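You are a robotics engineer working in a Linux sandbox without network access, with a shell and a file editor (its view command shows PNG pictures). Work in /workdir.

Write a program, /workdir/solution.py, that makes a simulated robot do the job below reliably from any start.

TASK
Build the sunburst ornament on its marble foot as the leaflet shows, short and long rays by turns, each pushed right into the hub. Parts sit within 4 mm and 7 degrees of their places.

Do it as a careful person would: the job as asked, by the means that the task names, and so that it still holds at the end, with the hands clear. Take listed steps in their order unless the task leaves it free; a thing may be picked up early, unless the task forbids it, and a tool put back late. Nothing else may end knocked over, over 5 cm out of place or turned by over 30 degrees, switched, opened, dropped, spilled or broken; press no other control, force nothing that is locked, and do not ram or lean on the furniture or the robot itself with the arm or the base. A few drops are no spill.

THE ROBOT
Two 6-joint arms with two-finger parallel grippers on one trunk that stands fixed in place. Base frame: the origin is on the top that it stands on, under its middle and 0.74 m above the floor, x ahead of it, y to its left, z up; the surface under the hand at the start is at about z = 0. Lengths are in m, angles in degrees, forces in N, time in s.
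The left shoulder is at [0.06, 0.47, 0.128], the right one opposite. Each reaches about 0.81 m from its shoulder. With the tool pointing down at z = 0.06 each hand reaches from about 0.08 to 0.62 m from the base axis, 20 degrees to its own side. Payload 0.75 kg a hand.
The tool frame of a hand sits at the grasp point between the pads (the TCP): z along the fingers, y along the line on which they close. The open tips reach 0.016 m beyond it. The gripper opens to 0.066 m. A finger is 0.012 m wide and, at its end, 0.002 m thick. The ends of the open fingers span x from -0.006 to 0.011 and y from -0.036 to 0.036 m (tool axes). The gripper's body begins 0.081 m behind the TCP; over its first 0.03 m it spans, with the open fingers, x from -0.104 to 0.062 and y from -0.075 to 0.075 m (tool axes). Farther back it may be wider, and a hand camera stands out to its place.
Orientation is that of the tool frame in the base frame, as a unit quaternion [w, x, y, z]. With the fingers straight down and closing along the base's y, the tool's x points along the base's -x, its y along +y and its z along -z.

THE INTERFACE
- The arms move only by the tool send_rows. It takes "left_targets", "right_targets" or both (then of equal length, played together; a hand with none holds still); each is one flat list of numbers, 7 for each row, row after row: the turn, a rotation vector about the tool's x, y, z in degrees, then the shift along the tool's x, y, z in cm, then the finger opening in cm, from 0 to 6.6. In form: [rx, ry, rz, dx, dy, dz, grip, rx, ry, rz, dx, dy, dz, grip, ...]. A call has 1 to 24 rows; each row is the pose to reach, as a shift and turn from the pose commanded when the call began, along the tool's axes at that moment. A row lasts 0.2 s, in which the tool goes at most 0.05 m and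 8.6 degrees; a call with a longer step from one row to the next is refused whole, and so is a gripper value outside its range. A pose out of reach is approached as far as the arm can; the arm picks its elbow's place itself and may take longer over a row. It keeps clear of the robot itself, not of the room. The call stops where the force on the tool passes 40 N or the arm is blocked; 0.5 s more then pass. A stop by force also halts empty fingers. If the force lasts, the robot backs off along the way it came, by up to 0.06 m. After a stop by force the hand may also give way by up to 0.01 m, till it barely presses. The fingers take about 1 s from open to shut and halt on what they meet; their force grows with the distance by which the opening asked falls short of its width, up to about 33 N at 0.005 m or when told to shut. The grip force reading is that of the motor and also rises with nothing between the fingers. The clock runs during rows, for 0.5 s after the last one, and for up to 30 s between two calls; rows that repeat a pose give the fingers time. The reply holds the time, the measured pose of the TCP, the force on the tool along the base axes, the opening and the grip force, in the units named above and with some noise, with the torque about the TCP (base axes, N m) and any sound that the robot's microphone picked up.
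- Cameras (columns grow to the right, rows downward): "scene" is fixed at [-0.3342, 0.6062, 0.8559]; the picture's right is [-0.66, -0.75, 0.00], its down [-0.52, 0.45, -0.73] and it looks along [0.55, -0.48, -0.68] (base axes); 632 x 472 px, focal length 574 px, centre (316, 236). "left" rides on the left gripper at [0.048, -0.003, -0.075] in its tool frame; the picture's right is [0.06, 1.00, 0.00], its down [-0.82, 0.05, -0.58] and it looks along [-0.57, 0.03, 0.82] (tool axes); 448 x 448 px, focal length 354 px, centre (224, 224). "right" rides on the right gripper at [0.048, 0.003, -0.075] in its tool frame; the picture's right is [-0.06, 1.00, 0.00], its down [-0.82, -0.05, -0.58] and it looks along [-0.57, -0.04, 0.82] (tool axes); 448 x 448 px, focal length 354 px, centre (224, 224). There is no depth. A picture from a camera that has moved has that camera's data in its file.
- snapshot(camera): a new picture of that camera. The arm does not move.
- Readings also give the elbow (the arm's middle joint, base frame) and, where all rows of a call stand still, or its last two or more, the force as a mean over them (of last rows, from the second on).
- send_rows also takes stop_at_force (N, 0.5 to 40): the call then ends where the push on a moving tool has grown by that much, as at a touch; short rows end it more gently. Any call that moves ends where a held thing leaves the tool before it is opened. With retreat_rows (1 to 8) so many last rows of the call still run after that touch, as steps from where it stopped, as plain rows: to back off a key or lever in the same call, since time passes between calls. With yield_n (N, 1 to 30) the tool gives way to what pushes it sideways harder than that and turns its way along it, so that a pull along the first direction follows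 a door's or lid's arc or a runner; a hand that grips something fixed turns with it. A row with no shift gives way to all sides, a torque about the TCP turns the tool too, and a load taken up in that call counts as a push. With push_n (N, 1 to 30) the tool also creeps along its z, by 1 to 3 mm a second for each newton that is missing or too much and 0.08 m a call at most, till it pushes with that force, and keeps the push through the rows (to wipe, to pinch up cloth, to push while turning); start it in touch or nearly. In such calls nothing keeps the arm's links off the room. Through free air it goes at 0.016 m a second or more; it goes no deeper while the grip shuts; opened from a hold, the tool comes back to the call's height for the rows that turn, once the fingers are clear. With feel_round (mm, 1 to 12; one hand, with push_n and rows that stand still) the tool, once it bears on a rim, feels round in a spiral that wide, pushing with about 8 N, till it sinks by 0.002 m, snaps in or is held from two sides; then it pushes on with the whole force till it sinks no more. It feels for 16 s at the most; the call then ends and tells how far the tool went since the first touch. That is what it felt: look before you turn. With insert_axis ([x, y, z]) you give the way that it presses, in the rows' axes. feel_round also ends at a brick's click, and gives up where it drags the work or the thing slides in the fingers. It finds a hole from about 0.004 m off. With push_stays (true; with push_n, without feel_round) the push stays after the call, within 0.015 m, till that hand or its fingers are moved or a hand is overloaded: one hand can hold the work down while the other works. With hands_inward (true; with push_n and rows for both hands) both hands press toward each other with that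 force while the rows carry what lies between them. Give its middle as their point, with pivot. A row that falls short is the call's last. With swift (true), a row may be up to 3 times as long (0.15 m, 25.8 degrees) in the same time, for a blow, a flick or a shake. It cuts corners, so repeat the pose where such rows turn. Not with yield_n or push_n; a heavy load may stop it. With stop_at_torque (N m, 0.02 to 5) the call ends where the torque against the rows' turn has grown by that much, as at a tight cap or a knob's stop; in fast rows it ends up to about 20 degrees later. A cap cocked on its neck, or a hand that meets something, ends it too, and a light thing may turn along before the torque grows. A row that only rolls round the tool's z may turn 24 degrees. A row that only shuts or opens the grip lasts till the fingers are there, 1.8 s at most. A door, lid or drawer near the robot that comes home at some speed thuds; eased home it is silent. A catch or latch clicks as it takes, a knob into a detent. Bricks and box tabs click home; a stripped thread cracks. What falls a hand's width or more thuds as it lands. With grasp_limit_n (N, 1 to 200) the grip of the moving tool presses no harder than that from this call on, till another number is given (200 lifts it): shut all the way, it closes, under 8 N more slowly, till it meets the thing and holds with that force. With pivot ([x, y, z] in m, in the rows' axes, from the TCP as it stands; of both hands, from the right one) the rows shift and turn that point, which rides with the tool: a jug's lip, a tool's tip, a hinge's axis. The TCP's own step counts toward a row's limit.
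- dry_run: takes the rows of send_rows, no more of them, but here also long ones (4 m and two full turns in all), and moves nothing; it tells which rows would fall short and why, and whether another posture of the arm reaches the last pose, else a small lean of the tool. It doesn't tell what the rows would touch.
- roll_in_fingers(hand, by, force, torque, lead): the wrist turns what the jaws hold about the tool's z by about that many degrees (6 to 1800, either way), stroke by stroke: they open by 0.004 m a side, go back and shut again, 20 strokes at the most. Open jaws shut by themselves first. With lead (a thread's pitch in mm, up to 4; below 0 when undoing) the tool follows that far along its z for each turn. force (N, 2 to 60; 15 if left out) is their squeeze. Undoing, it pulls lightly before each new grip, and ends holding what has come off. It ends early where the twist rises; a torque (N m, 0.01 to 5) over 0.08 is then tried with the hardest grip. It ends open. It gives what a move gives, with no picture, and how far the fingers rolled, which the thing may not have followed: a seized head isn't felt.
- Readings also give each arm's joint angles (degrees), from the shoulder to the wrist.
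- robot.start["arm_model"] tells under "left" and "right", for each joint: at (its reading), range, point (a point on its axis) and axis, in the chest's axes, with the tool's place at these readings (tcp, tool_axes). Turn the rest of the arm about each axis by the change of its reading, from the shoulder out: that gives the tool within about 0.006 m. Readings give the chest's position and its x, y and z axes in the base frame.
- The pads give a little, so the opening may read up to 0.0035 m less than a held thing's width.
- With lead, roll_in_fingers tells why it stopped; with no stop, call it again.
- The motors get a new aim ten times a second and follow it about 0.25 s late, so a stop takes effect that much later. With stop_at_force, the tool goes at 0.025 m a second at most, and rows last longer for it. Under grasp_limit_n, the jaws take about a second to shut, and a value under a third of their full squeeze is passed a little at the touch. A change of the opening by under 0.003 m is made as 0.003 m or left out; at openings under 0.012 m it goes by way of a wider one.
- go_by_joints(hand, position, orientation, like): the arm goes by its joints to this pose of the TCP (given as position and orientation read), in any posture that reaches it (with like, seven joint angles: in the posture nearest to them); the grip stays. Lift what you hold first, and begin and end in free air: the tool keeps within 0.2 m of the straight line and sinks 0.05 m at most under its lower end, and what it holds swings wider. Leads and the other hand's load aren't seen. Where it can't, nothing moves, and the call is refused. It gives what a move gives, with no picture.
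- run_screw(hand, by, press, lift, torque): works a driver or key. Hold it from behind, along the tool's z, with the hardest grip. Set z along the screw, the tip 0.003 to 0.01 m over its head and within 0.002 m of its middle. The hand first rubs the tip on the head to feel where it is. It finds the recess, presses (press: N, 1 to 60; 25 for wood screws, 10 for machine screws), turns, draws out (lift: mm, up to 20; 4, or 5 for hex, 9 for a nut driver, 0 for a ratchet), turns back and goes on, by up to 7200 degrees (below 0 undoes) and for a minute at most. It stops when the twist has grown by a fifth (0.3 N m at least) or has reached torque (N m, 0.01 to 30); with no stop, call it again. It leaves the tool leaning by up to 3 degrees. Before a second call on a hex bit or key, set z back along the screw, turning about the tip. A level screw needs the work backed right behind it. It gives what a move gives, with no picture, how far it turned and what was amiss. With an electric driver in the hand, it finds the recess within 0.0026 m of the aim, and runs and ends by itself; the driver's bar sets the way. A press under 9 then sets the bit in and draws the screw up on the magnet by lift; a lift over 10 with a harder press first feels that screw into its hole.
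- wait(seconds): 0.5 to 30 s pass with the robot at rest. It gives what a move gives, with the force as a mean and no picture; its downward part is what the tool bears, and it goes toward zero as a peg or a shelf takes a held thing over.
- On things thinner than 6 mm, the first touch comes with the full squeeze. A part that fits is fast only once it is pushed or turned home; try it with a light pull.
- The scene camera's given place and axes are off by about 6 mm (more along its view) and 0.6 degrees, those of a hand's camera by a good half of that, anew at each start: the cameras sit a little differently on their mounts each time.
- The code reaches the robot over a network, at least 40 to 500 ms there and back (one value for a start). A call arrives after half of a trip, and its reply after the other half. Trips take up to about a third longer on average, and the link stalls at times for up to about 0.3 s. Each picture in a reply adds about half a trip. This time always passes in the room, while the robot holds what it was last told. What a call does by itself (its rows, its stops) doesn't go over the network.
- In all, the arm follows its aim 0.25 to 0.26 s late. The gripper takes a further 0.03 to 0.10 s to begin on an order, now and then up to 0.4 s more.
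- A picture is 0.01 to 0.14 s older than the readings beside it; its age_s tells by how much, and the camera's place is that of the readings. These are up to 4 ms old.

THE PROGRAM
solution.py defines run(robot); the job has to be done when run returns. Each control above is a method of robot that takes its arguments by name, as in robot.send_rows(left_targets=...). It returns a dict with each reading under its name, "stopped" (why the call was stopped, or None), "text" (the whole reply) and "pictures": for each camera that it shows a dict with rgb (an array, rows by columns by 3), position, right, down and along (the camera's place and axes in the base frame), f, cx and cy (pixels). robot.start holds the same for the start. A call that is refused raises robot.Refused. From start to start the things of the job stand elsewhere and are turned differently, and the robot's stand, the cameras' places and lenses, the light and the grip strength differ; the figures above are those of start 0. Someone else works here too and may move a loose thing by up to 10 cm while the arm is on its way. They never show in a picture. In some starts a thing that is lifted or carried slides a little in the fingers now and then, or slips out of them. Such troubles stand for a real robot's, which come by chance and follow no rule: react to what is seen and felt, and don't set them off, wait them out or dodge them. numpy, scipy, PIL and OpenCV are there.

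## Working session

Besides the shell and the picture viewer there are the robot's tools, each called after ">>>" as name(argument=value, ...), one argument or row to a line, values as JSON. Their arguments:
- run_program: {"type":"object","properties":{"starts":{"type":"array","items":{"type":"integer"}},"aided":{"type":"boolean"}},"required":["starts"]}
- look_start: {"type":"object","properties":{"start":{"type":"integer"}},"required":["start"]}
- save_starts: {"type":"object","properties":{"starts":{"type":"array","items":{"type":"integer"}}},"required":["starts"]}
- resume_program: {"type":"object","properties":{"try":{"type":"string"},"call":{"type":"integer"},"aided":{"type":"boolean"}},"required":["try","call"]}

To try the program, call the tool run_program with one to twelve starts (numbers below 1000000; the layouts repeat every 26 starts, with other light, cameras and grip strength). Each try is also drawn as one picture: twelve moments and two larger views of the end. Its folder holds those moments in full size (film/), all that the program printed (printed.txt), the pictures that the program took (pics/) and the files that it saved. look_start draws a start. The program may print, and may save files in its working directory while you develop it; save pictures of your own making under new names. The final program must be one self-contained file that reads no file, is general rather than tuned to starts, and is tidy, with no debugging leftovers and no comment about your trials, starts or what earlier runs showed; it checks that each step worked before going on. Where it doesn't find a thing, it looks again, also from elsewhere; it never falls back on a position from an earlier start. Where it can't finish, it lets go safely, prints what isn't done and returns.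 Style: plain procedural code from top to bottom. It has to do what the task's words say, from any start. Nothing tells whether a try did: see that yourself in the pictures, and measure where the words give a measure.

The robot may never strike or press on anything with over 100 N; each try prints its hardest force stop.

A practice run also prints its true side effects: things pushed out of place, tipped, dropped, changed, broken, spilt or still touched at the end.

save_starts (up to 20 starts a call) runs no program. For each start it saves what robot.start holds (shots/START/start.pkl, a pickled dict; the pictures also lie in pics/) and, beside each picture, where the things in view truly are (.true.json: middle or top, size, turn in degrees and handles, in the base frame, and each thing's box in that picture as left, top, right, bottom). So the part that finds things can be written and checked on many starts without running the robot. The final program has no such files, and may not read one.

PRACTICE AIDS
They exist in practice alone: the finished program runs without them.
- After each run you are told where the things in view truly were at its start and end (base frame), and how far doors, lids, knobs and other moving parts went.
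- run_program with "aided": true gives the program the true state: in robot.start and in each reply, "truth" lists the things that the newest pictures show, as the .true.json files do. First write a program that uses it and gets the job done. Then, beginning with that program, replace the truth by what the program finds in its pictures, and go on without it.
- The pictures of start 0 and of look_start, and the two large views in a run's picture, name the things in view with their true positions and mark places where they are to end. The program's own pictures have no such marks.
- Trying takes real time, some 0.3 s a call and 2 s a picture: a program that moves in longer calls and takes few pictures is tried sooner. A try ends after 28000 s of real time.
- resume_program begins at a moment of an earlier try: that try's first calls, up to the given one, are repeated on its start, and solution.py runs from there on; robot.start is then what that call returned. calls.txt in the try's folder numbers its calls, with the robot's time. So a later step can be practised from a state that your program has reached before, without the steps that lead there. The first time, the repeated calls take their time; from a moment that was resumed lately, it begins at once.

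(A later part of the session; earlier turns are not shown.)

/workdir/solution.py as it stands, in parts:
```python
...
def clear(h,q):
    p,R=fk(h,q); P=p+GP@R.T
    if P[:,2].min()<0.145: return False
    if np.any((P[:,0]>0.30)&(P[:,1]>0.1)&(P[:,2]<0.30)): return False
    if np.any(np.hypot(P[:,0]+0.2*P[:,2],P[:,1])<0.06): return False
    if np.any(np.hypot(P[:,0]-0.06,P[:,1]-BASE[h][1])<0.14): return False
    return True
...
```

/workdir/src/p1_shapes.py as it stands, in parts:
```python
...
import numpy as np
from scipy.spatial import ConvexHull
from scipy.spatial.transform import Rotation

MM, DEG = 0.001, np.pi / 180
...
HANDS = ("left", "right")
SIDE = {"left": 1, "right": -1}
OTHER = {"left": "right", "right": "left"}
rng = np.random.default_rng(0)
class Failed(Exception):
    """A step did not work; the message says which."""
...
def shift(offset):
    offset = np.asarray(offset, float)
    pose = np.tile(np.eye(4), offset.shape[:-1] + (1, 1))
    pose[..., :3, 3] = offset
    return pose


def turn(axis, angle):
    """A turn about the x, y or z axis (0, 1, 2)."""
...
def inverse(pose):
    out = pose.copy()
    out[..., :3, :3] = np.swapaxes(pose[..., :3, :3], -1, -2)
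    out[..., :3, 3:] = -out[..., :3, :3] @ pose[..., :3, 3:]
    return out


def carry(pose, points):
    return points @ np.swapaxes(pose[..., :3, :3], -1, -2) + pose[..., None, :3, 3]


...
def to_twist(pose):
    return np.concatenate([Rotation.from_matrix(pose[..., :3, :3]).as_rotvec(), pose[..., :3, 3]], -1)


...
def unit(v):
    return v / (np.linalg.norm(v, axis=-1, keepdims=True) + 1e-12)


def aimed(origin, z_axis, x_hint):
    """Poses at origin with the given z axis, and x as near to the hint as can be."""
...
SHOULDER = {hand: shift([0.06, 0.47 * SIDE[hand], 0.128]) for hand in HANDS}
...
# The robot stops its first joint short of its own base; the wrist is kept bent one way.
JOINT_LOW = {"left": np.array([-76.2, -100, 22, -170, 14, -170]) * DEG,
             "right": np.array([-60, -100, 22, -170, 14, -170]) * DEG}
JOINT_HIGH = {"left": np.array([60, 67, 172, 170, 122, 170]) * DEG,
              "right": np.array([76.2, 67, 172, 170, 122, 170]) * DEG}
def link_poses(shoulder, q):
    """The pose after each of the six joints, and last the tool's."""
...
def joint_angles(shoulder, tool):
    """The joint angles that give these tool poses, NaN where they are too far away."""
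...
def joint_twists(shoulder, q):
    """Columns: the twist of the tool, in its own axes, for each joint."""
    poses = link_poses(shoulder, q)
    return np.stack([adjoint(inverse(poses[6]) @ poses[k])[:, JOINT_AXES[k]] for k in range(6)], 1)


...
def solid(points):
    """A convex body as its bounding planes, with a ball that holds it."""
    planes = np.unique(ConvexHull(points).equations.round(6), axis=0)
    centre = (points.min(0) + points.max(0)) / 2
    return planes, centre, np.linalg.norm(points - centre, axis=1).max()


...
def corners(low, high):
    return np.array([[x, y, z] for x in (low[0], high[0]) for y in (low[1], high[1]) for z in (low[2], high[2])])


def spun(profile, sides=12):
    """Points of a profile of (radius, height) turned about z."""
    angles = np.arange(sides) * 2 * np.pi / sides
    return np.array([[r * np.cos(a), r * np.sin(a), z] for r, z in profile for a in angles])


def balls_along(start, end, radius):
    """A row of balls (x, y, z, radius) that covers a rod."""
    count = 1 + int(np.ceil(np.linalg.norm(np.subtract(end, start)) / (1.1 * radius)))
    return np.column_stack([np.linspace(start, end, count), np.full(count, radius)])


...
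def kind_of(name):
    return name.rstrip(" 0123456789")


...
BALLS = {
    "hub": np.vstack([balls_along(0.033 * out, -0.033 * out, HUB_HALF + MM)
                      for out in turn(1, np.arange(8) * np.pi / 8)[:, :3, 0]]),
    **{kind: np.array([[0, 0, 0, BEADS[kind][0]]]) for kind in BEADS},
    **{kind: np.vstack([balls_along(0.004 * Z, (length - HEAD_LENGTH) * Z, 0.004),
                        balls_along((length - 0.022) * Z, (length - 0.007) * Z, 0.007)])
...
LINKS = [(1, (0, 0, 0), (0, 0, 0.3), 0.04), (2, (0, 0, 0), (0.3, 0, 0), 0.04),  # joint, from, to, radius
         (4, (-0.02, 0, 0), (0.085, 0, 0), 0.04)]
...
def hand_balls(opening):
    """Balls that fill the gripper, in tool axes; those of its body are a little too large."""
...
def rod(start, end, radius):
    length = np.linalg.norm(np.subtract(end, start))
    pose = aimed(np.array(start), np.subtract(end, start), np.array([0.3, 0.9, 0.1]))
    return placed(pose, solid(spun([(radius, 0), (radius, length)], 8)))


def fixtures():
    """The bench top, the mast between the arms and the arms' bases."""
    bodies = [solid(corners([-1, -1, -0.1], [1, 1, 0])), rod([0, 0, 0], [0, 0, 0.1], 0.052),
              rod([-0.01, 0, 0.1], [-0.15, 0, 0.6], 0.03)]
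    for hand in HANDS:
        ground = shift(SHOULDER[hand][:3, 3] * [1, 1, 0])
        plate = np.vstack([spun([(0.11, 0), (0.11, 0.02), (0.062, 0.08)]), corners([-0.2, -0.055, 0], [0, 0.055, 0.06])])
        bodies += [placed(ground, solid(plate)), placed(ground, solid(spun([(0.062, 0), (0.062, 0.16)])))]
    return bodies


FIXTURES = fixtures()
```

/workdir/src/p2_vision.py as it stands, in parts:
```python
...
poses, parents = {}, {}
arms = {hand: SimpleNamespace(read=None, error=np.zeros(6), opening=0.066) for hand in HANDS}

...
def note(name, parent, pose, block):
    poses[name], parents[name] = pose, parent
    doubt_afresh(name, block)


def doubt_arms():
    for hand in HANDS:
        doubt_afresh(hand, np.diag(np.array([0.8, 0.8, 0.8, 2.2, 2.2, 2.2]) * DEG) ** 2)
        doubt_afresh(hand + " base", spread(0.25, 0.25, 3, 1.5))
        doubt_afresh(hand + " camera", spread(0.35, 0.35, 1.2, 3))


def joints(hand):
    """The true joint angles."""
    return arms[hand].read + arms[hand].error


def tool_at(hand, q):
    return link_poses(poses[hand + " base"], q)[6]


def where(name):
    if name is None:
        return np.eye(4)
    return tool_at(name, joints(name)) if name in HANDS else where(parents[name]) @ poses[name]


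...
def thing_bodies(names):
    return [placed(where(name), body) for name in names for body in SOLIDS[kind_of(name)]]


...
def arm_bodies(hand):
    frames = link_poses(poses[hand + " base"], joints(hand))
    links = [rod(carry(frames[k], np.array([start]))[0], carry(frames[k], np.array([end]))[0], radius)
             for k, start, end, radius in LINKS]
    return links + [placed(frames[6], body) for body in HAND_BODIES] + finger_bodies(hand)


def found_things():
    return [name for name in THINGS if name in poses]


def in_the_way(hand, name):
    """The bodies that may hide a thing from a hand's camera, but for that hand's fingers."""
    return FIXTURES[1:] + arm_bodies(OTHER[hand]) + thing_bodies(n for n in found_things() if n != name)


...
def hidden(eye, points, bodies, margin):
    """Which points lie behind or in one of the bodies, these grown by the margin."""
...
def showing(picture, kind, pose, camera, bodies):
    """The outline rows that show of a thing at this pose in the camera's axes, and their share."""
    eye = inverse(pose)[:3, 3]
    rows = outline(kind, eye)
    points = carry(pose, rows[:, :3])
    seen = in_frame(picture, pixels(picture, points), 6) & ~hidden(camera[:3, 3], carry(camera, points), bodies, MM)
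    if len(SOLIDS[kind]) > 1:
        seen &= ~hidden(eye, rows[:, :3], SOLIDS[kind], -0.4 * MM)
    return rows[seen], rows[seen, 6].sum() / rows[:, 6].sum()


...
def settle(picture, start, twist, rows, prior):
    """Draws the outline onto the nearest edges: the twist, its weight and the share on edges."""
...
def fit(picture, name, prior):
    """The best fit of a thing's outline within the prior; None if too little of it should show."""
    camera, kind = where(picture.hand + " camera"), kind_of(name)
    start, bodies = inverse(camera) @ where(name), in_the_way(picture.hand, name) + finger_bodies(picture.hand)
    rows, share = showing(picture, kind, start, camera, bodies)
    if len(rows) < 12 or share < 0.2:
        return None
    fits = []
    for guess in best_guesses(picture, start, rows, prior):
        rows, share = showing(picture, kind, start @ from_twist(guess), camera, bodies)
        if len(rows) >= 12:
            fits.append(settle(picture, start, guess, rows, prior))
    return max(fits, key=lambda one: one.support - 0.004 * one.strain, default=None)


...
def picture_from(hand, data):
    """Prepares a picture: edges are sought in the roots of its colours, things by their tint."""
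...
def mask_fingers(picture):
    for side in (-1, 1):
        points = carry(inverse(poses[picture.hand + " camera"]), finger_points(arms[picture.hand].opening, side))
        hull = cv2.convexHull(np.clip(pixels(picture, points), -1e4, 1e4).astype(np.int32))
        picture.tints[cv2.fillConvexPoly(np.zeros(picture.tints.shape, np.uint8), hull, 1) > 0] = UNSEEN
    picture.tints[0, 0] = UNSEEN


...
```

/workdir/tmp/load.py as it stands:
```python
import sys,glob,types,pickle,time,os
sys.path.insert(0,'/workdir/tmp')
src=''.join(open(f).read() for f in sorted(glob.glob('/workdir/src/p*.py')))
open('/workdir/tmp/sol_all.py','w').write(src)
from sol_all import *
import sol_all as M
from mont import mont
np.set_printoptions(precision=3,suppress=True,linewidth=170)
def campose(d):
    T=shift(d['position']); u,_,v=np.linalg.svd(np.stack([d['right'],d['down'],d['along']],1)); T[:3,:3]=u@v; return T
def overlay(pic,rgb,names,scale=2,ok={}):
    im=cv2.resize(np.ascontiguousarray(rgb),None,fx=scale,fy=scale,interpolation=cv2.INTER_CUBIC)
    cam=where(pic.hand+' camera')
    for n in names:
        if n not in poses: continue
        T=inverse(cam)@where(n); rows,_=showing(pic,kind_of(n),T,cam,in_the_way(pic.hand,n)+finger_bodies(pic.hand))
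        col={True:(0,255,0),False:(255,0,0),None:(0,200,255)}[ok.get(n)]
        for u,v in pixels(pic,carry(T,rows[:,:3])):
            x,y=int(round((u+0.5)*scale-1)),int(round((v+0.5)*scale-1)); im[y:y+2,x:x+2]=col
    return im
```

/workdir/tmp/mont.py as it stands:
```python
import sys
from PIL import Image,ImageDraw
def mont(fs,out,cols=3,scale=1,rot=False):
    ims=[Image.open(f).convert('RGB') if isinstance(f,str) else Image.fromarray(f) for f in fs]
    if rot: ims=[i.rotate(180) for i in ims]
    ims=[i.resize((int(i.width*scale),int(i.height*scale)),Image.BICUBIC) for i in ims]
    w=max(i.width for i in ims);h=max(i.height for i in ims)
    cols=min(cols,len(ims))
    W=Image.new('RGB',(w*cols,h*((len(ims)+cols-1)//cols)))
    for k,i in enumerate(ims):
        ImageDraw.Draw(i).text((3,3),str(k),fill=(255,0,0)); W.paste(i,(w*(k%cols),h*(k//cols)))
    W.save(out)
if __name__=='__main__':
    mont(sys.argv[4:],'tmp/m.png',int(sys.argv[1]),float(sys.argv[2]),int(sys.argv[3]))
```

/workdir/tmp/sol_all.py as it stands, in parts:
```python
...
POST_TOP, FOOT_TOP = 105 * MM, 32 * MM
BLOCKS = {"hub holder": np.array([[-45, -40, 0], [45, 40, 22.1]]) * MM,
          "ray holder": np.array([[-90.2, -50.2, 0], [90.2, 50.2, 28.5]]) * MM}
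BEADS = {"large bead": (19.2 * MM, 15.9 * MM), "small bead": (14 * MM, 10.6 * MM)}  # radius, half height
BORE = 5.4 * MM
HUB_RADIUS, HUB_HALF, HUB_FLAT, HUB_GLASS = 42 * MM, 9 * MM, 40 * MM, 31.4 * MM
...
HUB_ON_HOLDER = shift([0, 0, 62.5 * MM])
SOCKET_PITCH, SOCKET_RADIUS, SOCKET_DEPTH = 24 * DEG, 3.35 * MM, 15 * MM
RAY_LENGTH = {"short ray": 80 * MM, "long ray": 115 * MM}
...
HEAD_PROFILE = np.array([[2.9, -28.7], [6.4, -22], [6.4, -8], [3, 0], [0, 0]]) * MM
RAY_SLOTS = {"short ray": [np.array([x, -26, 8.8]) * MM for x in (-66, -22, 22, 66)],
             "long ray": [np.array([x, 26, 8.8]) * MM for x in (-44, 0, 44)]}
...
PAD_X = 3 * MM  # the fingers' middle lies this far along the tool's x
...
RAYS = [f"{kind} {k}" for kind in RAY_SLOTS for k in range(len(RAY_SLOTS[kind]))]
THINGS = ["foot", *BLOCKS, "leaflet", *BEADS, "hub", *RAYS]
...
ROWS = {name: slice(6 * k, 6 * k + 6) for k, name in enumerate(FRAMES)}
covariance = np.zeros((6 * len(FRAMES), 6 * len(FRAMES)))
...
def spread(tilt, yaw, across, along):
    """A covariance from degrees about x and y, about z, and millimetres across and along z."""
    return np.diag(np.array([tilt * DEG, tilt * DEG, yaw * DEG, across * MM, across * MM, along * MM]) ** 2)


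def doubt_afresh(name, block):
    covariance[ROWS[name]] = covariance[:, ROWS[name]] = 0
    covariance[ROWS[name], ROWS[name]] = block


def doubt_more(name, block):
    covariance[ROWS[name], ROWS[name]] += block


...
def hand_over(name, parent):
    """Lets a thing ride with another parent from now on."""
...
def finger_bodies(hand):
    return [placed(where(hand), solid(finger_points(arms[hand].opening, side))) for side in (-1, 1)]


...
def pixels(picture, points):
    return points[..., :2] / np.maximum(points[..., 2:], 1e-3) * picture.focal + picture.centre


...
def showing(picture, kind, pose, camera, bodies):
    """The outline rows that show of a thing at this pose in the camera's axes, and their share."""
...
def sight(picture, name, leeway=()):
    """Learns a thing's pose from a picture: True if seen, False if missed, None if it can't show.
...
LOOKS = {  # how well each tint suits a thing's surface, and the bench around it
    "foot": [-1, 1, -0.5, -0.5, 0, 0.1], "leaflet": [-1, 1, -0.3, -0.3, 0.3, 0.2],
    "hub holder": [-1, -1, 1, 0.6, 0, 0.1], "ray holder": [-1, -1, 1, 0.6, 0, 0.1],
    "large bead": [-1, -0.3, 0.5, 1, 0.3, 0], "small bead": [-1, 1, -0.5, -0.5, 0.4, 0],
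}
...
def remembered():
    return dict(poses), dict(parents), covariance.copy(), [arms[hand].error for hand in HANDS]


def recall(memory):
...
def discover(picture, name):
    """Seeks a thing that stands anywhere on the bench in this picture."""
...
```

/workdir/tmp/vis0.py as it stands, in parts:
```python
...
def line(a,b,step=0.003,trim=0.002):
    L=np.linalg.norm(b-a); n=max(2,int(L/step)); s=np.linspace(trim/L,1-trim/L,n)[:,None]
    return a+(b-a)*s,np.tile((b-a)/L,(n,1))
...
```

```bash
cd /workdir; python3 - <<'E'
s=open('src/p2_vision.py').read()
s=s.replace('''    points = carry(pose, rows[:, :3])
    seen = in_frame''','''    rows[:, 6] *= np.linalg.norm(np.cross(rows[:, 3:6], unit(rows[:, :3] - eye)), axis=1) + 0.01
    points = carry(pose, rows[:, :3])
    seen = in_frame''')
s=s.replace("arms = {hand: SimpleNamespace(read=None, error=np.zeros(6), opening=0.066) for hand in HANDS}",
"arms = {hand: SimpleNamespace(error=np.zeros(6)) for hand in HANDS}")
open('src/p2_vision.py','w').write(s)
s=open('src/p1_shapes.py').read()
s=s.replace("[-76.2, -100, 22,","[-76.2, -48, 40,").replace("[-60, -100, 22,","[-60, -48, 40,")
s=s.replace("solid(corners([-1, -1, -0.1], [1, 1, 0]))","solid(corners([-1, -1, -0.1], [1, 1, -0.003]))")
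s=s.replace("from scipy.spatial import ConvexHull\n","from scipy.sparse.csgraph import dijkstra\nfrom scipy.spatial import ConvexHull\n")
s=s.replace("spun([(0.062, 0), (0.062, 0.16)])","spun([(0.075, 0), (0.075, 0.16)])")
open('src/p1_shapes.py','w').write(s)
E
cat > src/p3_motion.py <<'E'


# ---------------------------------------------------------------- planning

JOINT_WEIGHTS = np.array([1.2, 1.2, 1.0, 0.6, 0.7, 0.45])
LINK_BALLS = [(k, balls_along(start, end, radius)) for k, start, end, radius in LINKS]
LINK_BALLS[0] = (1, LINK_BALLS[0][1][4:])
FAR = 0.04


def load_of(hand):
    return next((name for name in found_things() if parents[name] == hand), None)


def obstacles(hand, leave_out=(), other_arm=True):
    """The bodies that this arm has to keep off."""
    held = [hand] if other_arm else HANDS
    names = [name for name in found_things() if name not in leave_out and parents[name] not in held]
    return FIXTURES + thing_bodies(names) + (arm_bodies(OTHER[hand]) if other_arm else [])


def gaps(centres, radii, bodies):
    """For each set of balls, its least distance from the bodies, FAR at most."""
    points, sizes = centres.reshape(-1, 3), np.tile(radii, len(centres))
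    least = np.full(len(points), FAR)
    for planes, centre, extent in bodies:
        near = np.flatnonzero(((points - centre) ** 2).sum(1) < (extent + FAR + sizes) ** 2)
        least[near] = np.minimum(least[near], (planes[:, :3] @ points[near].T + planes[:, 3:]).max(0) - sizes[near])
    return least.reshape(len(centres), len(radii)).min(1)


def clearance(hand, q, bodies, opening, load=None):
    """How far the arm, at each of these postures, keeps from the bodies and from itself."""
    frames = link_poses(poses[hand + " base"], q)
    balls = hand_balls(opening)
    if load:
        part = BALLS[kind_of(load)]
        balls = np.vstack([balls, np.column_stack([carry(poses[load], part[:, :3]), part[:, 3]])])
    parts = [(6, balls)] + LINK_BALLS
    centres = np.concatenate([carry(frames[k], rows[:, :3]) for k, rows in parts], 1)
    least = gaps(centres, np.concatenate([rows[:, 3] for _, rows in parts]), bodies)
    outer = balls[(balls[:, 2] > -0.135) & (balls[:, 3] > 0.01)]
    for k, start, end, radius in LINKS[:2]:
        centres = carry(inverse(frames[k]) @ frames[6], outer[:, :3])
        least = np.minimum(least, gaps(centres, outer[:, 3], [rod(start, 0.85 * np.array(end), radius)]))
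    return least


def slack(hand, q):
    """How far the nearest joint is from its end."""
    read = q - arms[hand].error
    return np.minimum(read - JOINT_LOW[hand], JOINT_HIGH[hand] - read).min(-1)


def postures(hand, tools):
    return joint_angles(poses[hand + " base"], tools)


def slide(tools, way, distances):
    """Each tool pose shifted along its way by each of the distances."""
    return shift(np.asarray(way)[..., None, :] * np.asarray(distances)[:, None]) @ tools[..., None, :, :]


def stroke_costs(hand, strokes, bodies, opening):
    """For rows of postures: a cost that grows near obstacles and joint ends, infinite if unfit."""
    room = slack(hand, strokes).min(1)
    fit_rows = np.flatnonzero((room > 0) & (np.abs(np.diff(strokes, axis=1)).max((1, 2), initial=0) < 0.8))
    costs = np.full(len(strokes), np.inf)
    for batch in np.array_split(fit_rows, 1 + len(fit_rows) // 150) if len(fit_rows) else ():
        gap = clearance(hand, strokes[batch].reshape(-1, 6), bodies, opening).reshape(len(batch), -1).min(1)
        costs[batch] = np.where(gap > 2.5 * MM, 6 * np.exp(-gap / 0.005) + 4 * np.exp(-room[batch] / 0.04), np.inf)
    return costs


def travel(first, second):
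    return np.linalg.norm((first - second) * JOINT_WEIGHTS, axis=-1)


def route(hand, goal):
    """Postures that lead from the present one to the goal through free air, or None."""
    bodies, opening, load = obstacles(hand), arms[hand].opening, load_of(hand)
    ends = np.array([joints(hand), goal])
    end_gaps = clearance(hand, ends, bodies, opening, load)

    def free(q):
        from_ends = travel(q[:, None], ends)
        needed = np.minimum((end_gaps - 0.002 - 0.25 * np.abs(end_gaps) + 0.03 * from_ends).min(1), 0.02)
        return clearance(hand, q, bodies, opening, load) > needed

    def passable(first, second):
        return free(np.linspace(first, second, 3 + int(travel(first, second) / 0.03))).all()

    if passable(*ends):
        return ends[1:]
    tools = tool_at(hand, ends)
    ways = [np.broadcast_to(Z, (2, 3)), -tools[:, :3, 2], unit(Z + X - tools[:, :3, 2])]
    nodes = np.vstack([postures(hand, slide(tools, way, [0.04, 0.08, 0.14])).reshape(-1, 6) for way in ways])
    nodes = np.vstack([nodes[slack(hand, nodes) > 0], HOME[hand]])
    mixes = rng.random((250, 1))
    drawn = mixes * rng.choice(nodes, 250) + (1 - mixes) * rng.choice(nodes, 250)
    drawn += rng.normal(size=(250, 6)) * rng.uniform(0.03, 0.3, (250, 1)) / JOINT_WEIGHTS
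    nodes = np.vstack([nodes, drawn[slack(hand, drawn) > 0]])
    nodes = np.vstack([ends, nodes[free(nodes)][:90]])
    lengths = travel(nodes[:, None], nodes) + 0.15
    for _ in range(200):
        reached, before = dijkstra(lengths, indices=0, return_predecessors=True)
        if np.isinf(reached[1]):
            return None
        path = [1]
        while path[0]:
            path.insert(0, before[path[0]])
        blocked = [(a, b) for a, b in zip(path, path[1:]) if not passable(nodes[a], nodes[b])]
        if not blocked:
            return nodes[path[1:]]
        for a, b in blocked:
            lengths[a, b] = lengths[b, a] = 0
    return None


def looking_from(hand, eyes, target, up):
    """Tool poses whose camera is at the eyes, sees the target and has `up` toward the picture's top."""
    cameras = aimed(eyes, target - eyes, np.cross(target - eyes, up))
    return cameras @ inverse(poses[hand + " camera"])


HOME = {hand: joint_angles(SHOULDER[hand], shift([0.27, 0.42 * SIDE[hand], 0.34]) @ turn(1, np.pi)) for hand in HANDS}


# ---------------------------------------------------------------- moving

def camera_as_read(data):
    pose = shift(data["position"])
    pose[:3, :3] = Rotation.from_matrix(np.column_stack([data["right"], data["down"], data["along"]])).as_matrix()
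    return pose


def hear(reply):
    """Takes the readings from a reply; the tool's pose refines the coarser joint angles."""
    for hand, arm in arms.items():
        q = np.radians(reply[hand + "_joint angles"])[[0, 1, 3, 4, 5, 6]]
        q[[0, 3, 5]] *= -SIDE[hand]
        pose = shift(reply[hand + "_position"])
        pose[:3, :3] = Rotation.from_quat(np.roll(reply[hand + "_orientation"], -1)).as_matrix()
        trust = 0.0006 / np.array([0.0008] * 3 + [0.00012] * 3)
        rows = trust[:, None] * joint_twists(SHOULDER[hand], q)
        misfit = trust * to_twist(inverse(link_poses(SHOULDER[hand], q)[6]) @ pose)
        arm.read = q + np.linalg.solve(rows.T @ rows + np.eye(6), rows.T @ misfit)
        arm.opening = max(reply[hand + "_gripper_width"], 0)
        arm.squeeze = reply[hand + "_finger_force"]
        arm.force = np.array(reply[hand + "_contact_force"])


def begin(robot):
    hear(robot.start)
    for hand, arm in arms.items():
        arm.aim, arm.grip = arm.read, 0.066
        arm.mount = inverse(link_poses(SHOULDER[hand], arm.read)[6]) @ camera_as_read(robot.start["pictures"][hand])
        note(hand + " base", None, SHOULDER[hand], 0)
        note(hand + " camera", hand, arm.mount, 0)
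    doubt_arms()


def small_steps(hand, aims, pace):
    """Fills in postures between the aims, so that no row is longer than the pace allows."""
    steps = []
    for first, second in zip([arms[hand].aim, *aims], aims):
        tools = link_poses(SHOULDER[hand], np.linspace(first, second, 21))[6]
        twists = to_twist(inverse(tools[:-1]) @ tools[1:])
        sizes = np.maximum(np.linalg.norm(twists[:, :3], axis=1) / (7.5 * DEG), np.linalg.norm(twists[:, 3:], axis=1) / 0.04)
        steps += list(np.linspace(first, second, 2 + int(20 * sizes.max() / pace))[1:])
    return np.array(steps)


def as_rows(hand, aims):
    tools = link_poses(SHOULDER[hand], np.vstack([arms[hand].aim, aims]))[6]
    twists = to_twist(inverse(tools[0]) @ tools[1:]) * np.repeat([1 / DEG, 100], 3)
    return {hand + "_targets": np.column_stack([twists, np.full(len(aims), 100 * arms[hand].grip)]).ravel().tolist()}


def allowed(robot, hand, path):
    """Asks the robot whether it can follow these postures."""
    steps = small_steps(hand, path - arms[hand].error, 1)
    steps = steps[np.unique(np.linspace(0, len(steps) - 1, 24).round().astype(int))]
    try:
        return "fall short" not in robot.dry_run(**as_rows(hand, steps))["text"]
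    except robot.Refused:
        return False


def follow(robot, hand, path, pace=1.0, **options):
    """Sends the arm through these postures and lets it settle."""
    arm = arms[hand]
    steps = small_steps(hand, np.vstack([path, path[-1]]) - arm.error, pace)
    for part in np.array_split(steps, 1 + (len(steps) - 1) // 24):
        reply = robot.send_rows(**as_rows(hand, part), **options)
        hear(reply)
        arm.aim = part[-1]
        if reply["stopped"] or "out of reach" in reply["text"]:
            arm.aim = arm.read
            raise Failed(f"the {hand} arm stopped: {reply['stopped'] or 'out of reach'}")
    return reply


def set_grip(robot, hand, opening):
    arm = arms[hand]
    arm.grip = min(opening, 0.066)
    hear(robot.send_rows(**as_rows(hand, np.tile(arm.aim, (3, 1)))))


def go(robot, hand, strokes, costs):
    """Moves to the start of the cheapest stroke that can be reached, and tells which that is."""
    tried = []
    for k in np.argsort(costs)[:np.isfinite(costs).sum()]:
        if any(travel(strokes[k, 0], other) < 0.25 for other in tried):
            continue
        tried.append(strokes[k, 0])
        partner = arm_bodies(OTHER[hand]) + thing_bodies(filter(None, [load_of(OTHER[hand])]))
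        if clearance(hand, strokes[k], partner, 0.066).min() < 0.015:
            park(robot, OTHER[hand])
        path = route(hand, strokes[k, 0])
        if path is not None and allowed(robot, hand, np.vstack([path, strokes[k]])):
            follow(robot, hand, np.repeat(path, 2, axis=0)[:-1])
            return k
        if len(tried) == 8:
            break
    raise Failed(f"the {hand} arm finds no way there")


def park(robot, hand):
    path = route(hand, HOME[hand])
    if path is None:
        raise Failed(f"the {hand} arm finds no way back")
    follow(robot, hand, np.repeat(path, 2, axis=0)[:-1])


def snapshot(robot, hand):
    data = robot.snapshot(camera=hand)["pictures"][hand]
    arms[hand].read = joint_angles(SHOULDER[hand], camera_as_read(data) @ inverse(arms[hand].mount))
    picture = picture_from(hand, data)
    mask_fingers(picture)
    return picture


def move_to_view(robot, hand, points, far, liking=lambda ways: 0, leave_out=()):
    """Brings a camera to where it sees the points from about this far.

    liking gives a cost for each direction from the points to the camera.
    """
    middle, count = points.mean(0), 2500
    ways = unit(rng.normal(size=(count, 3)))
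    ways[:, 2] = np.abs(ways[:, 2])
    distances = far * rng.uniform(0.85, 1.5, count)
    tools = looking_from(hand, middle + distances[:, None] * ways, middle, rng.normal(size=(count, 3)))
    q = postures(hand, tools)
    costs = liking(ways) + 2 * distances / far + 0.4 * travel(q, joints(hand))
    costs[~(slack(hand, q) > 2 * DEG)] = np.inf
    costs[np.argsort(costs)[150:]] = np.inf
    bodies = in_the_way(hand, leave_out)
    chosen = np.flatnonzero(np.isfinite(costs))
    gap = clearance(hand, q[chosen], obstacles(hand), arms[hand].opening, load_of(hand))
    costs[chosen] += np.where(gap > 0.015, np.exp(-gap / 0.015), np.inf)
    for k in np.flatnonzero(np.isfinite(costs)):
        costs[k] += 6 * hidden(middle + distances[k] * ways[k], points, bodies, 3 * MM).mean()
    go(robot, hand, q[:, None], costs)


def creep_up(robot, hand, tool, way, point, within):
    """Comes to a tool pose along a way till a point (tool axes) is on that line.

    The joints stick and sag, but alike each time: so the last stretch is repeated with a corrected
    aim. Returns that correction.
    """
    path = postures(hand, slide(tool, way, np.linspace(-0.012, 0, 5)))
    trim = np.zeros(6)
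    for attempt in range(7):
        follow(robot, hand, path + trim)
        miss = (carry(tool, point[None]) - carry(where(hand), point[None]))[0]
        aside = miss - way * (miss @ way)
        if np.linalg.norm(aside) < within and abs(miss @ way) < 2.5 * within + MM:
            break
        if attempt == 0:
            trim = path[-1] - joints(hand)
        else:
            trim = trim + 0.8 * (postures(hand, shift(miss) @ tool) - path[-1])
    return trim
E
python3 - <<'E'
s=open('/workdir/src/p2_vision.py').read()
s=s.replace('''def in_the_way(hand, name):
    """The bodies that may hide a thing from a hand's camera, but for that hand's fingers."""
    return FIXTURES[1:] + arm_bodies(OTHER[hand]) + thing_bodies(n for n in found_things() if n != name)''','''def in_the_way(hand, names):
    """The bodies that may hide these things from a hand's camera, but for that hand's fingers."""
    return FIXTURES[1:] + arm_bodies(OTHER[hand]) + thing_bodies(n for n in found_things() if n not in names)''')
s=s.replace("in_the_way(picture.hand, name)","in_the_way(picture.hand, [name])")
open('/workdir/src/p2_vision.py','w').write(s)
E
sed -i 's/in_the_way(pic.hand,n)/in_the_way(pic.hand,[n])/' tmp/load.py
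```

```text
(no output)
```

```bash
cd /workdir; python3 - <<'E'
s=open('src/p3_motion.py').read()
s=s.replace('''    return FIXTURES + thing_bodies(names) + (arm_bodies(OTHER[hand]) if other_arm else [])
''','''    unknown = [body for name, body in MAY_STAND.items() if name not in poses]
    return FIXTURES + unknown + thing_bodies(names) + (arm_bodies(OTHER[hand]) if other_arm else [])
''')
s=s.replace('''FAR = 0.04
''','''FAR = 0.04
MAY_STAND = {"leaflet": solid(corners([0.29, -0.1, 0], [0.7, 0.8, 0.28])),  # kept clear till these are found
             **{name: solid(corners([-0.1, -0.4, 0], [0.5, 0.4, 0.14])) for name in ("foot", *BLOCKS)}}
''')
s=s.replace('''def creep_up(robot, hand, tool, way, point, within):''','''def creep_up(robot, hand, tool, way, point, within, trim=None):''')
s=s.replace('''    trim = np.zeros(6)
    for attempt in range(7):
        follow(robot, hand, path + trim)
''','''    for _ in range(7):
        follow(robot, hand, path if trim is None else path + trim)
''')
s=s.replace('''        if np.linalg.norm(aside) < within and abs(miss @ way) < 2.5 * within + MM:
            break
        if attempt == 0:
            trim = path[-1] - joints(hand)
        else:
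''','''        if trim is None:
            trim = path[-1] - joints(hand)
        elif np.linalg.norm(aside) < within and abs(miss @ way) < within + MM:
            break
        else:
''')
s=s.replace('''    mask_fingers(picture)
    return picture
''','''    picture.stance = {each: (arm.read, arm.opening) for each, arm in arms.items()}
    mask_fingers(picture)
    return picture
''')
open('src/p3_motion.py','w').write(s)
E
cat > src/p4_task.py <<'E'


# ---------------------------------------------------------------- finding the parts

NUDGED = spread(0.05, 2, 2, 0.1)
LOOSE_IN_HAND = spread(4, 2, 1.5, 1.5)


def stock(holder):
    """Notes the parts that belong on a holder."""
    if holder == "hub holder":
        note("hub", holder, HUB_ON_HOLDER, spread(1, 2, 0.7, 0.5))
    elif holder == "ray holder":
        for name in RAYS:
            note(name, holder, shift(RAY_SLOTS[kind_of(name)][int(name[-1])]), spread(1.5, 1, 0.5, 0.2))


def take_in(picture):
    """Learns from a picture where everything in it stands."""
    for name in THINGS:
        if name in poses:
            sight(picture, name)
        elif name in LOOKS and discover(picture, name):
            stock(name)


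def from_direction(way, weight):
    return lambda ways: weight * np.linalg.norm(ways - unit(np.array(way, float)), axis=1)


def survey(robot):
    """Finds everything on the bench from above, and with that the errors of both arms."""
    for hand in HANDS:
        tool = where(hand)
        follow(robot, hand, postures(hand, slide(tool, Z, np.linspace(0, max(0.34 - tool[2, 3], 0.01), 4))))
    park(robot, "right")
    views = [("left", (0.15, 0.22, 0), (0.1, 0.1, 1), 0.42), ("left", (0.14, 0.05, 0), (0.5, 0.5, 1), 0.4),
             ("left", (0.42, 0.33, 0.1), (-0.6, -0.2, 1), 0.45), ("left", (0.08, 0.18, 0), (0.7, 0, 1), 0.4),
             ("right", (0.15, -0.22, 0), (0.1, -0.1, 1), 0.42), ("right", (0.14, 0, 0), (0.5, -0.5, 1), 0.4),
             ("right", (0.2, -0.1, 0), (-0.1, -0.7, 1), 0.35)]
    pictures = []
    for hand, target, way, far in views:
        if pictures and pictures[-1].hand != hand:
            park(robot, OTHER[hand])
        move_to_view(robot, hand, np.array([target], float), far, from_direction(way, 6), THINGS)
        pictures.append(snapshot(robot, hand))
        take_in(pictures[-1])
    doubt_arms()
    for name in found_things():
        doubt_afresh(name, spread(0.05, 3, 8, 0.1) if parents[name] is None else spread(1.5, 1.5, 0.6, 0.3))
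    for picture in pictures:
        for hand, arm in arms.items():
            arm.read, arm.opening = picture.stance[hand]
        take_in(picture)


# ---------------------------------------------------------------- picking and fitting

def grasps(kind):
    """Tool poses in a part's axes, by lean and by spin about its axis, and a cost for each lean."""
    spins = np.arange(0, 360, 180 if kind == "hub" else 10) * DEG
    leans = np.arange(-70, 71, 5 if kind == "hub" else 10) * DEG
    if kind in BEADS:
        point, depth, costs = 0, 0.009, 0.5 * leans ** 2
    elif kind == "hub":
        point, depth, costs = 0.012, 0.009, 0.5 * leans ** 2
    else:
        point, depth, costs = RAY_LENGTH[kind] - 0.014, 0.008, 2 * (leans + 10 * DEG) ** 2
    tools = shift(point * Z) @ turn(2, spins) @ turn(1, leans[:, None] + np.pi) @ shift([-PAD_X, 0, -depth])
    return tools, costs


def width_of(kind):
    return 2 * (BEADS[kind][0] if kind in BEADS else HUB_HALF if kind == "hub" else HEAD_PROFILE[1, 0])


def seat_of(name, socket=0):
    """Where a part belongs: the thing that bears it, its pose there, and how far it slides in."""
    large, small = (2 * BEADS[kind][1] for kind in BEADS)
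    if name == "hub":
        return "foot", shift((FOOT_TOP + large + small + HUB_FLAT) * Z), POST_TOP - FOOT_TOP - large - small
    if name in BEADS:
        bottom = FOOT_TOP + (name == "small bead") * large
        return "foot", shift((bottom + BEADS[name][1]) * Z), POST_TOP - bottom
    return "hub", turn(1, socket * SOCKET_PITCH) @ shift((HUB_RADIUS - SOCKET_DEPTH) * Z), SOCKET_DEPTH


def mouth_of(kind):
    """The point of a part that meets the post or the socket first."""
    return -Z * (BEADS[kind][1] if kind in BEADS else HUB_FLAT if kind == "hub" else 0)


def fitting_strokes(hand, name, seat, tools):
    """Strokes that fit a part held at these tool poses (part axes), and their costs."""
    bearer, pose, depth = seat
    pose = where(bearer) @ pose
    strokes = postures(hand, slide(pose @ tools, pose[:3, 2], np.linspace(depth + 0.02, -0.003, 3)))
    bodies = obstacles(hand, [name], False)
    return strokes, stroke_costs(hand, strokes, bodies, width_of(kind_of(name)) + 0.012)


def picking_strokes(hand, name, tools):
    """Strokes that take a part at these tool poses (part axes) and lift it, and their costs."""
    tools = where(name) @ tools
    strokes = postures(hand, np.concatenate([slide(tools, tools[:, :3, 2], [-0.04, -0.02, 0]),
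                                             slide(tools, Z, [0.03])], 1))
    return strokes, stroke_costs(hand, strokes, obstacles(hand, [], False), width_of(kind_of(name)) + 0.02)


def plan_pick(hand, name, seat):
    tools, lean_costs = grasps(kind_of(name))
    flat = tools.reshape(-1, 4, 4)
    fitting = fitting_strokes(hand, name, seat, flat)[1].reshape(tools.shape[:2]).min(1)
    strokes, costs = picking_strokes(hand, name, flat)
    return flat, strokes, costs + np.repeat(fitting + lean_costs, tools.shape[1])


def pick(robot, name, seat):
    """Takes a part so that it can be fitted with the same grip, and tells with which hand."""
    kind = kind_of(name)
    plans = {hand: plan_pick(hand, name, seat) for hand in HANDS}
    hand = min(HANDS, key=lambda each: plans[each][2].min())
    tools, strokes, costs = plans[hand]
    arms[hand].grip = min(width_of(kind) + 0.024, 0.066)
    grasp = tools[go(robot, hand, strokes, costs)]
    take_in(snapshot(robot, hand))
    tool = where(name) @ grasp
    way, pad = tool[:3, 2], np.array([PAD_X, 0, 0.009])
    trim = creep_up(robot, hand, shift(-0.028 * way) @ tool, way, pad, 2 * MM)
    take_in(snapshot(robot, hand))
    creep_up(robot, hand, where(name) @ grasp, way, pad, MM, trim)
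    set_grip(robot, hand, 0)
    hand_over(name, hand)
    doubt_more(name, LOOSE_IN_HAND)
    sight(snapshot(robot, hand), name)
    follow(robot, hand, postures(hand, slide(where(hand), Z, [0.015, 0.03, 0.045])), 0.5)
    doubt_more(name, LOOSE_IN_HAND / 4)
    sight(snapshot(robot, hand), name)
    return hand


def line_up(robot, hand, name, seat):
    """Brings the held part to just before its place, as both cameras see it."""
    bearer, pose, depth = seat
    kind = kind_of(name)
    spins = turn(2, np.arange(0, 360, 180 if kind == "hub" else 6) * DEG)
    strokes, costs = fitting_strokes(hand, name, seat, spins @ inverse(poses[name]))
    costs += 0.3 * travel(strokes[:, 0], joints(hand))
    pose = pose @ spins[go(robot, hand, strokes, np.nan_to_num(costs, nan=np.inf, posinf=np.inf))]
    axis = (where(bearer) @ pose)[:3, 2]
    own = unit(where(hand + " camera")[:3, 3] - where(name)[:3, 3])
    points = carry(where(bearer) @ pose, mouth_of(kind) + np.outer(depth + np.array([-0.005, 0.01, 0.025]), Z))
    move_to_view(robot, OTHER[hand], points, 0.17, lambda ways: 3 * (ways @ own) ** 2 + 3 * (ways @ axis - 0.4) ** 2,
                 [name, bearer])
    trim = None
    for gap in (0.006, 0.003):
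        for each in (hand, OTHER[hand]):
            take_in(snapshot(robot, each))
        tool = where(bearer) @ pose @ shift((depth + gap) * Z) @ inverse(poses[name])
        trim = creep_up(robot, hand, tool, -axis, carry(poses[name], mouth_of(kind)[None])[0], 0.5 * MM, trim)
    for each in (hand, OTHER[hand]):
        take_in(snapshot(robot, each))
    return pose, trim


def slide_in(robot, hand, name, seat, pose, trim):
    bearer, _, depth = seat
    tool = where(bearer) @ pose @ inverse(poses[name])
    axis = (where(bearer) @ pose)[:3, 2]
    for stop in (depth - 0.007, -0.002):
        start = (where(hand)[:3, 3] - tool[:3, 3]) @ axis
        follow(robot, hand, postures(hand, slide(tool, axis, np.linspace(start, stop, 8)[1:])) + trim)
    for each in (hand, OTHER[hand]):
        take_in(snapshot(robot, each))


def let_go(robot, hand, name, seat, pose):
    set_grip(robot, hand, width_of(kind_of(name)) + 0.016)
    note(name, seat[0], pose, spread(2, 2, 0.6, 2))
    tool = where(hand)
    follow(robot, hand, postures(hand, slide(tool, -tool[:3, 2], [0.02, 0.045])), 0.5)
    for each in (hand, OTHER[hand]):
        take_in(snapshot(robot, each))


def fit_part(robot, name, seat):
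    hand = pick(robot, name, seat)
    pose, trim = line_up(robot, hand, name, seat)
    slide_in(robot, hand, name, seat, pose, trim)
    let_go(robot, hand, name, seat, pose)


def run(robot):
    begin(robot)
    survey(robot)
    for name in (*BEADS, "hub"):
        fit_part(robot, name, seat_of(name))
E
cat > src/dev.py <<'E'


# ================================================================ DEV ONLY
import pickle, time, traceback, sys, os
np.set_printoptions(precision=2, suppress=True, linewidth=200)
DEV = SimpleNamespace(n=0, pics=[], log=[], fits=[], t0=time.time(), t=0, truth={}, raw=[])
def dev_fmt(T):
    return f"{T[:3,3]*1000} rot {to_twist(T)[:3]/DEG}"
def say(*a):
    print(f"[{DEV.n} t{DEV.t:.0f} r{time.time()-DEV.t0:.0f}]", *a, flush=True)
class Spy:
    def __init__(s, robot): s.r = robot; s.start = robot.start; s.Refused = robot.Refused
    def __getattr__(s, name):
        def call(**kw):
            DEV.n += 1
            try: reply = getattr(s.r, name)(**kw)
            except s.r.Refused as e:
                say("REFUSED", name, e); raise
            DEV.t = reply.get("t", DEV.t)
            DEV.last = reply
            for th in reply.get("truth", None) or []: DEV.truth[th["name"]] = th
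            if name == "dry_run" and "fall short" in reply["text"]: say("dry:", reply["text"][:200])
            if name not in ("snapshot", "dry_run"):
                extra = [l for l in reply["text"].split("\n") if not l.startswith(("t:", "left_", "right_", "chest", "left joints", "right joints"))]
                if extra or reply["stopped"]: say("REPLY", reply["stopped"], extra)
            return reply
        return call
def dev_overlay(pic):
    im = cv2.resize(np.ascontiguousarray(pic.rgb), None, fx=2, fy=2, interpolation=cv2.INTER_CUBIC)
    cam = where(pic.hand + " camera")
    for n, ok in pic.ok.items():
        if n not in poses: continue
        T = inverse(cam) @ where(n)
        rows, _ = showing(pic, kind_of(n), T, cam, in_the_way(pic.hand, [n]) + finger_bodies(pic.hand))
        col = {True: (0, 255, 0), False: (255, 0, 0), None: (0, 200, 255)}[ok]
        for u, v in pixels(pic, carry(T, rows[::2, :3])):
            x, y = int(round(2 * u)), int(round(2 * v)); im[y:y + 2, x:x + 2] = col
    cv2.putText(im, f"{pic.n} {pic.hand}", (30, 30), 0, 0.9, (255, 255, 0), 2)
    cv2.imwrite(f"o{pic.n:04d}.jpg", im[..., ::-1], [1, 85])
def dev_flush():
    if DEV.pics:
        pic = DEV.pics.pop(); dev_overlay(pic); say("pic", pic.n, pic.hand, " ".join(DEV.fits)); DEV.fits.clear()
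def wrap(name):
    def deco(f):
        g = globals()[name]; globals()[name] = lambda *a, **k: f(g, *a, **k)
    return deco
@wrap("picture_from")
def _(g, hand, data):
    p = g(hand, data); p.rgb = data["rgb"]; p.n = DEV.n; p.ok = {}; DEV.pics.append(p); return p
@wrap("snapshot")
def _(g, *a):
    dev_flush(); return g(*a)
@wrap("fit")
def _(g, p, n, prior):
    r = g(p, n, prior)
    if r: DEV.fits.append(f"{n.replace(' ','').replace('holder','H').replace('short','s').replace('long','l').replace('ray','r')}:{r.support:.2f}/{r.strain:.0f}")
    return r
@wrap("sight")
def _(g, p, n, *a):
    r = p.ok[n] = g(p, n, *a); return r
@wrap("follow")
def _(g, robot, hand, path, *a, **k):
    dev_flush()
    r = g(robot, hand, path, *a, **k); arm = arms[hand]
    DEV.log.append((DEV.n, hand, arm.aim.copy(), arm.read.copy(), r[hand + "_contact_force"], r[hand + "_wrist_torque"], load_of(hand), path[-1] - path[max(len(path) - 2, 0)]))
    name = load_of(hand)
    if name and getattr(DEV, "seat", None):
        b, pose, depth = DEV.seat; rel = inverse(where(b) @ pose) @ where(name); m = carry(rel, mouth_of(kind_of(name))[None])[0] - mouth_of(kind_of(name))
        if np.linalg.norm(m[:2]) < 0.02: say(f"   mouth {m*1000} (entry {depth*1000:.0f}) tilt {rel[:2,2]/DEG} F {arm.force} lag {(arm.aim-arm.read)/DEG} w {arm.opening*1000:.1f}")
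    return r
@wrap("set_grip")
def _(g, robot, hand, *a):
    dev_flush(); r = g(robot, hand, *a); say("grip", hand, a, f"-> {arms[hand].opening*1000:.1f} mm {arms[hand].squeeze} N"); return r
@wrap("go")
def _(g, robot, hand, strokes, costs):
    dev_flush(); k = g(robot, hand, strokes, costs); say("go", hand, (strokes[k, 0] / DEG).round(), f"cost {costs[k]:.1f} best {costs.min():.1f} of {np.isfinite(costs).sum()}"); return k
@wrap("creep_up")
def _(g, robot, hand, tool, way, point, *a):
    n = DEV.n; r = g(robot, hand, tool, way, point, *a)
    say("creep", DEV.n - n, "calls; miss", (inverse(tool) @ where(hand) @ np.r_[point, 1] - np.r_[point, 1])[:3] * 1000, "rot", to_twist(inverse(tool) @ where(hand))[:3] / DEG); return r
def dev_state():
    for n in found_things(): say("  ", n, "on", parents[n], dev_fmt(poses[n]))
    for h in HANDS: say("  ", h, arms[h].error / DEG, "+-", np.sqrt(np.diag(covariance)[ROWS[h]]) / DEG, "cam", dev_fmt(inverse(arms[h].mount) @ poses[h + " camera"]))
def dev_save(tag):
    dev_flush(); pickle.dump((remembered(), {h: vars(arms[h]) for h in HANDS}, {k: v for k, v in globals().items() if k in DEV_KEEP}), open(f"ck{DEV.n:04d}.pkl", "wb")); say("CHECKPOINT", tag)
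DEV_KEEP = ()
def dev_load(path):
    m, a, g = pickle.load(open(path, "rb")); DEV.n = int(path[-8:-4])
    for h in HANDS: vars(arms[h]).update(a[h])
    recall(m); globals().update(g)
@wrap("survey")
def _(g, robot):
    g(robot); DEV.fits.clear(); dev_state(); dev_save("survey")
@wrap("pick")
def _(g, robot, name, seat, *a):
    DEV.seat = None; say("PICK", name); r = g(robot, name, seat, *a); say("  in hand", dev_fmt(poses[name])); dev_save("picked " + name); return r
@wrap("line_up")
def _(g, robot, hand, name, seat, *a):
    DEV.seat = seat; r = g(robot, hand, name, seat, *a); say("  in hand", dev_fmt(poses[name])); return r
@wrap("fit_part")
def _(g, robot, name, *a):
    r = g(robot, name, *a); say("FITTED", name, parents[name], dev_fmt(poses[name])); dev_save("fitted " + name); return r
_run = run
def run(robot):
    try:
        (dev_main if "dev_main" in globals() else _run)(Spy(robot))
    except Exception:
        traceback.print_exc(file=sys.stdout)
    dev_flush(); dev_state(); pickle.dump(DEV.log, open("log.pkl", "wb")); say("END")
E
cat > build.sh <<'E'
#!/bin/bash
# build.sh [final | extra.py]
cd /workdir
cat src/p*.py > solution.py
if [ "$1" != final ]; then cat src/dev.py $1 >> solution.py; fi
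python3 -m py_compile solution.py && wc -l solution.py
E
chmod +x build.sh; ./build.sh
cat > tmp/truth.py <<'E'
from load import *
import json
LAY=[s for s in range(26) if s!=5]+[31]
def setup(s):
    poses.clear(); parents.clear(); covariance[:]=0
    st=pickle.load(open(f'/workdir/shots/{s}/start.pkl','rb'))
    class R: start=st
    begin(R)
    for h in HANDS: arms[h].read=arms[h].aim=HOME[h].copy()
    T=json.load(open(f'/workdir/shots/{s}/pics/000_scene.true.json'))['things']
    N={'marble foot':'foot'}
    note('foot',None,shift([0.14,0,0])@turn(2,-90*DEG),0)
    hub=None
    for t in T:
        n=N.get(t['name'],t['name']); c=np.array(t['centre'])
        if n in LOOKS: note(n,None,shift([c[0],c[1],BEADS[n][1] if n in BEADS else 0])@turn(2,t['yaw']*DEG),0); stock(n)
        if n=='round hub': hub=shift([c[0],c[1],0])@turn(2,t['yaw']*DEG)
    if 'hub holder' not in poses and hub is not None: note('hub holder',None,hub,0); stock('hub holder')
E
cat > tmp/t3.py <<'E'
from truth import *
for s in LAY:
    setup(s); t=time.time(); out=[]
    for n in (*BEADS,'hub'):
        if n not in poses: out.append(n+' ?'); continue
        seat=seat_of(n); o=n[:5]
        for h in HANDS:
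            T,q,c=plan_pick(h,n,seat); k=c.argmin(); lean=np.degrees(np.arctan2(T[k][2,0],-T[k][2,2]))
            o+=f' {h[0]}:{c[k]:.1f}@{lean:.0f}' if np.isfinite(c[k]) else f' {h[0]}:--'
        out.append(o); note(n,seat[0],seat[1],0)
    print(s,'y0',where('foot')[1,3],' | '.join(out),'%.1fs'%(time.time()-t),[n for n in LOOKS if n not in poses])
E
python3 tmp/t3.py
```

```text
1328 solution.py
0 y0 0.0 large l:3.8@-50 r:3.8@-50 | small l:-- r:-- | hub l:5.1@45 r:-- 1.7s []
1 y0 0.0 large l:3.8@-50 r:3.8@-50 | small l:4.3@-50 r:-- | hub l:5.3@45 r:-- 1.5s []
2 y0 0.1 large l:3.6@20 r:3.8@-50 | small l:4.2@20 r:-- | hub l:-- r:-- 1.6s []
3 y0 0.0 large l:4.5@20 r:-- | small l:5.4@30 r:-- | hub l:3.3@-70 r:-- 1.2s []
4 y0 0.05 large l:3.7@20 r:4.4@-50 | small l:4.3@-50 r:4.3@-50 | hub l:-- r:-- 1.3s []
6 y0 0.0 large l:3.8@-50 r:3.8@-50 | small l:4.3@-50 r:-- | hub l:3.3@-70 r:-- 1.7s []
7 y0 0.0 large bead ? | small l:4.1@30 r:-- | hub l:4.6@65 r:-- 0.8s ['large bead']
8 y0 0.0 large l:3.8@-40 r:-- | small l:4.3@-50 r:-- | hub l:5.4@45 r:4.0@-70 0.9s []
9 y0 0.0 large l:3.8@-50 r:-- | small l:4.3@-50 r:-- | hub l:3.3@-70 r:6.1@-70 1.0s []
10 y0 0.1 large l:3.6@20 r:3.8@-50 | small l:4.2@20 r:4.3@-50 | hub l:1.7@45 r:-- 1.5s []
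11 y0 0.0 large l:3.8@40 r:-- | small l:4.3@-50 r:4.3@-50 | hub l:-- r:-- 1.5s []
12 y0 0.0 large l:3.8@-40 r:-- | small l:4.3@-50 r:4.3@-50 | hub l:3.4@-70 r:3.8@-70 1.5s []
13 y0 0.0 large l:3.8@-50 r:-- | small l:4.3@-50 r:4.3@-50 | hub l:5.6@45 r:4.1@-70 1.2s []
14 y0 0.0 large l:3.8@-50 r:3.8@-50 | small l:-- r:-- | hub l:-- r:-- 1.0s []
15 y0 0.0 large l:3.8@-50 r:3.8@-50 | small l:4.3@-50 r:4.3@-50 | hub l:5.3@45 r:3.4@-70 1.5s []
16 y0 0.1 large l:3.6@20 r:3.9@-50 | small l:7.5@30 r:-- | hub l:1.7@45 r:-- 1.1s []
17 y0 0.0 large l:3.8@-50 r:-- | small l:4.4@-30 r:-- | hub l:3.3@-70 r:-- 1.0s []
18 y0 0.1 large l:3.6@20 r:3.8@-50 | small l:4.3@20 r:-- | hub l:1.7@45 r:-- 1.0s []
19 y0 0.0 large l:3.8@-50 r:-- | small l:4.4@30 r:-- | hub l:5.2@45 r:4.3@65 0.8s []
20 y0 0.0 large l:3.8@40 r:4.5@20 | small l:4.3@-50 r:4.3@-50 | hub l:3.3@-70 r:-- 1.5s []
21 y0 0.0 large l:5.7@20 r:4.0@20 | small l:4.3@-50 r:-- | hub l:4.6@65 r:-- 1.4s []
22 y0 0.0 large l:3.8@-50 r:-- | small l:-- r:-- | hub l:5.4@45 r:3.3@-70 0.8s []
23 y0 0.1 large l:3.6@20 r:3.8@-50 | small l:4.7@10 r:-- | hub l:2.0@45 r:-- 1.8s []
24 y0 0.0 large l:5.9@20 r:-- | small l:4.3@-50 r:-- | hub l:3.3@-70 r:-- 0.9s []
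25 y0 0.0 large l:3.8@-40 r:3.8@-50 | small l:-- r:-- | hub l:6.0@-45 r:-- 1.2s []
31 y0 0.0 large l:3.8@-50 r:7.8@30 | small l:-- r:-- | hub l:-- r:-- 1.0s []
```

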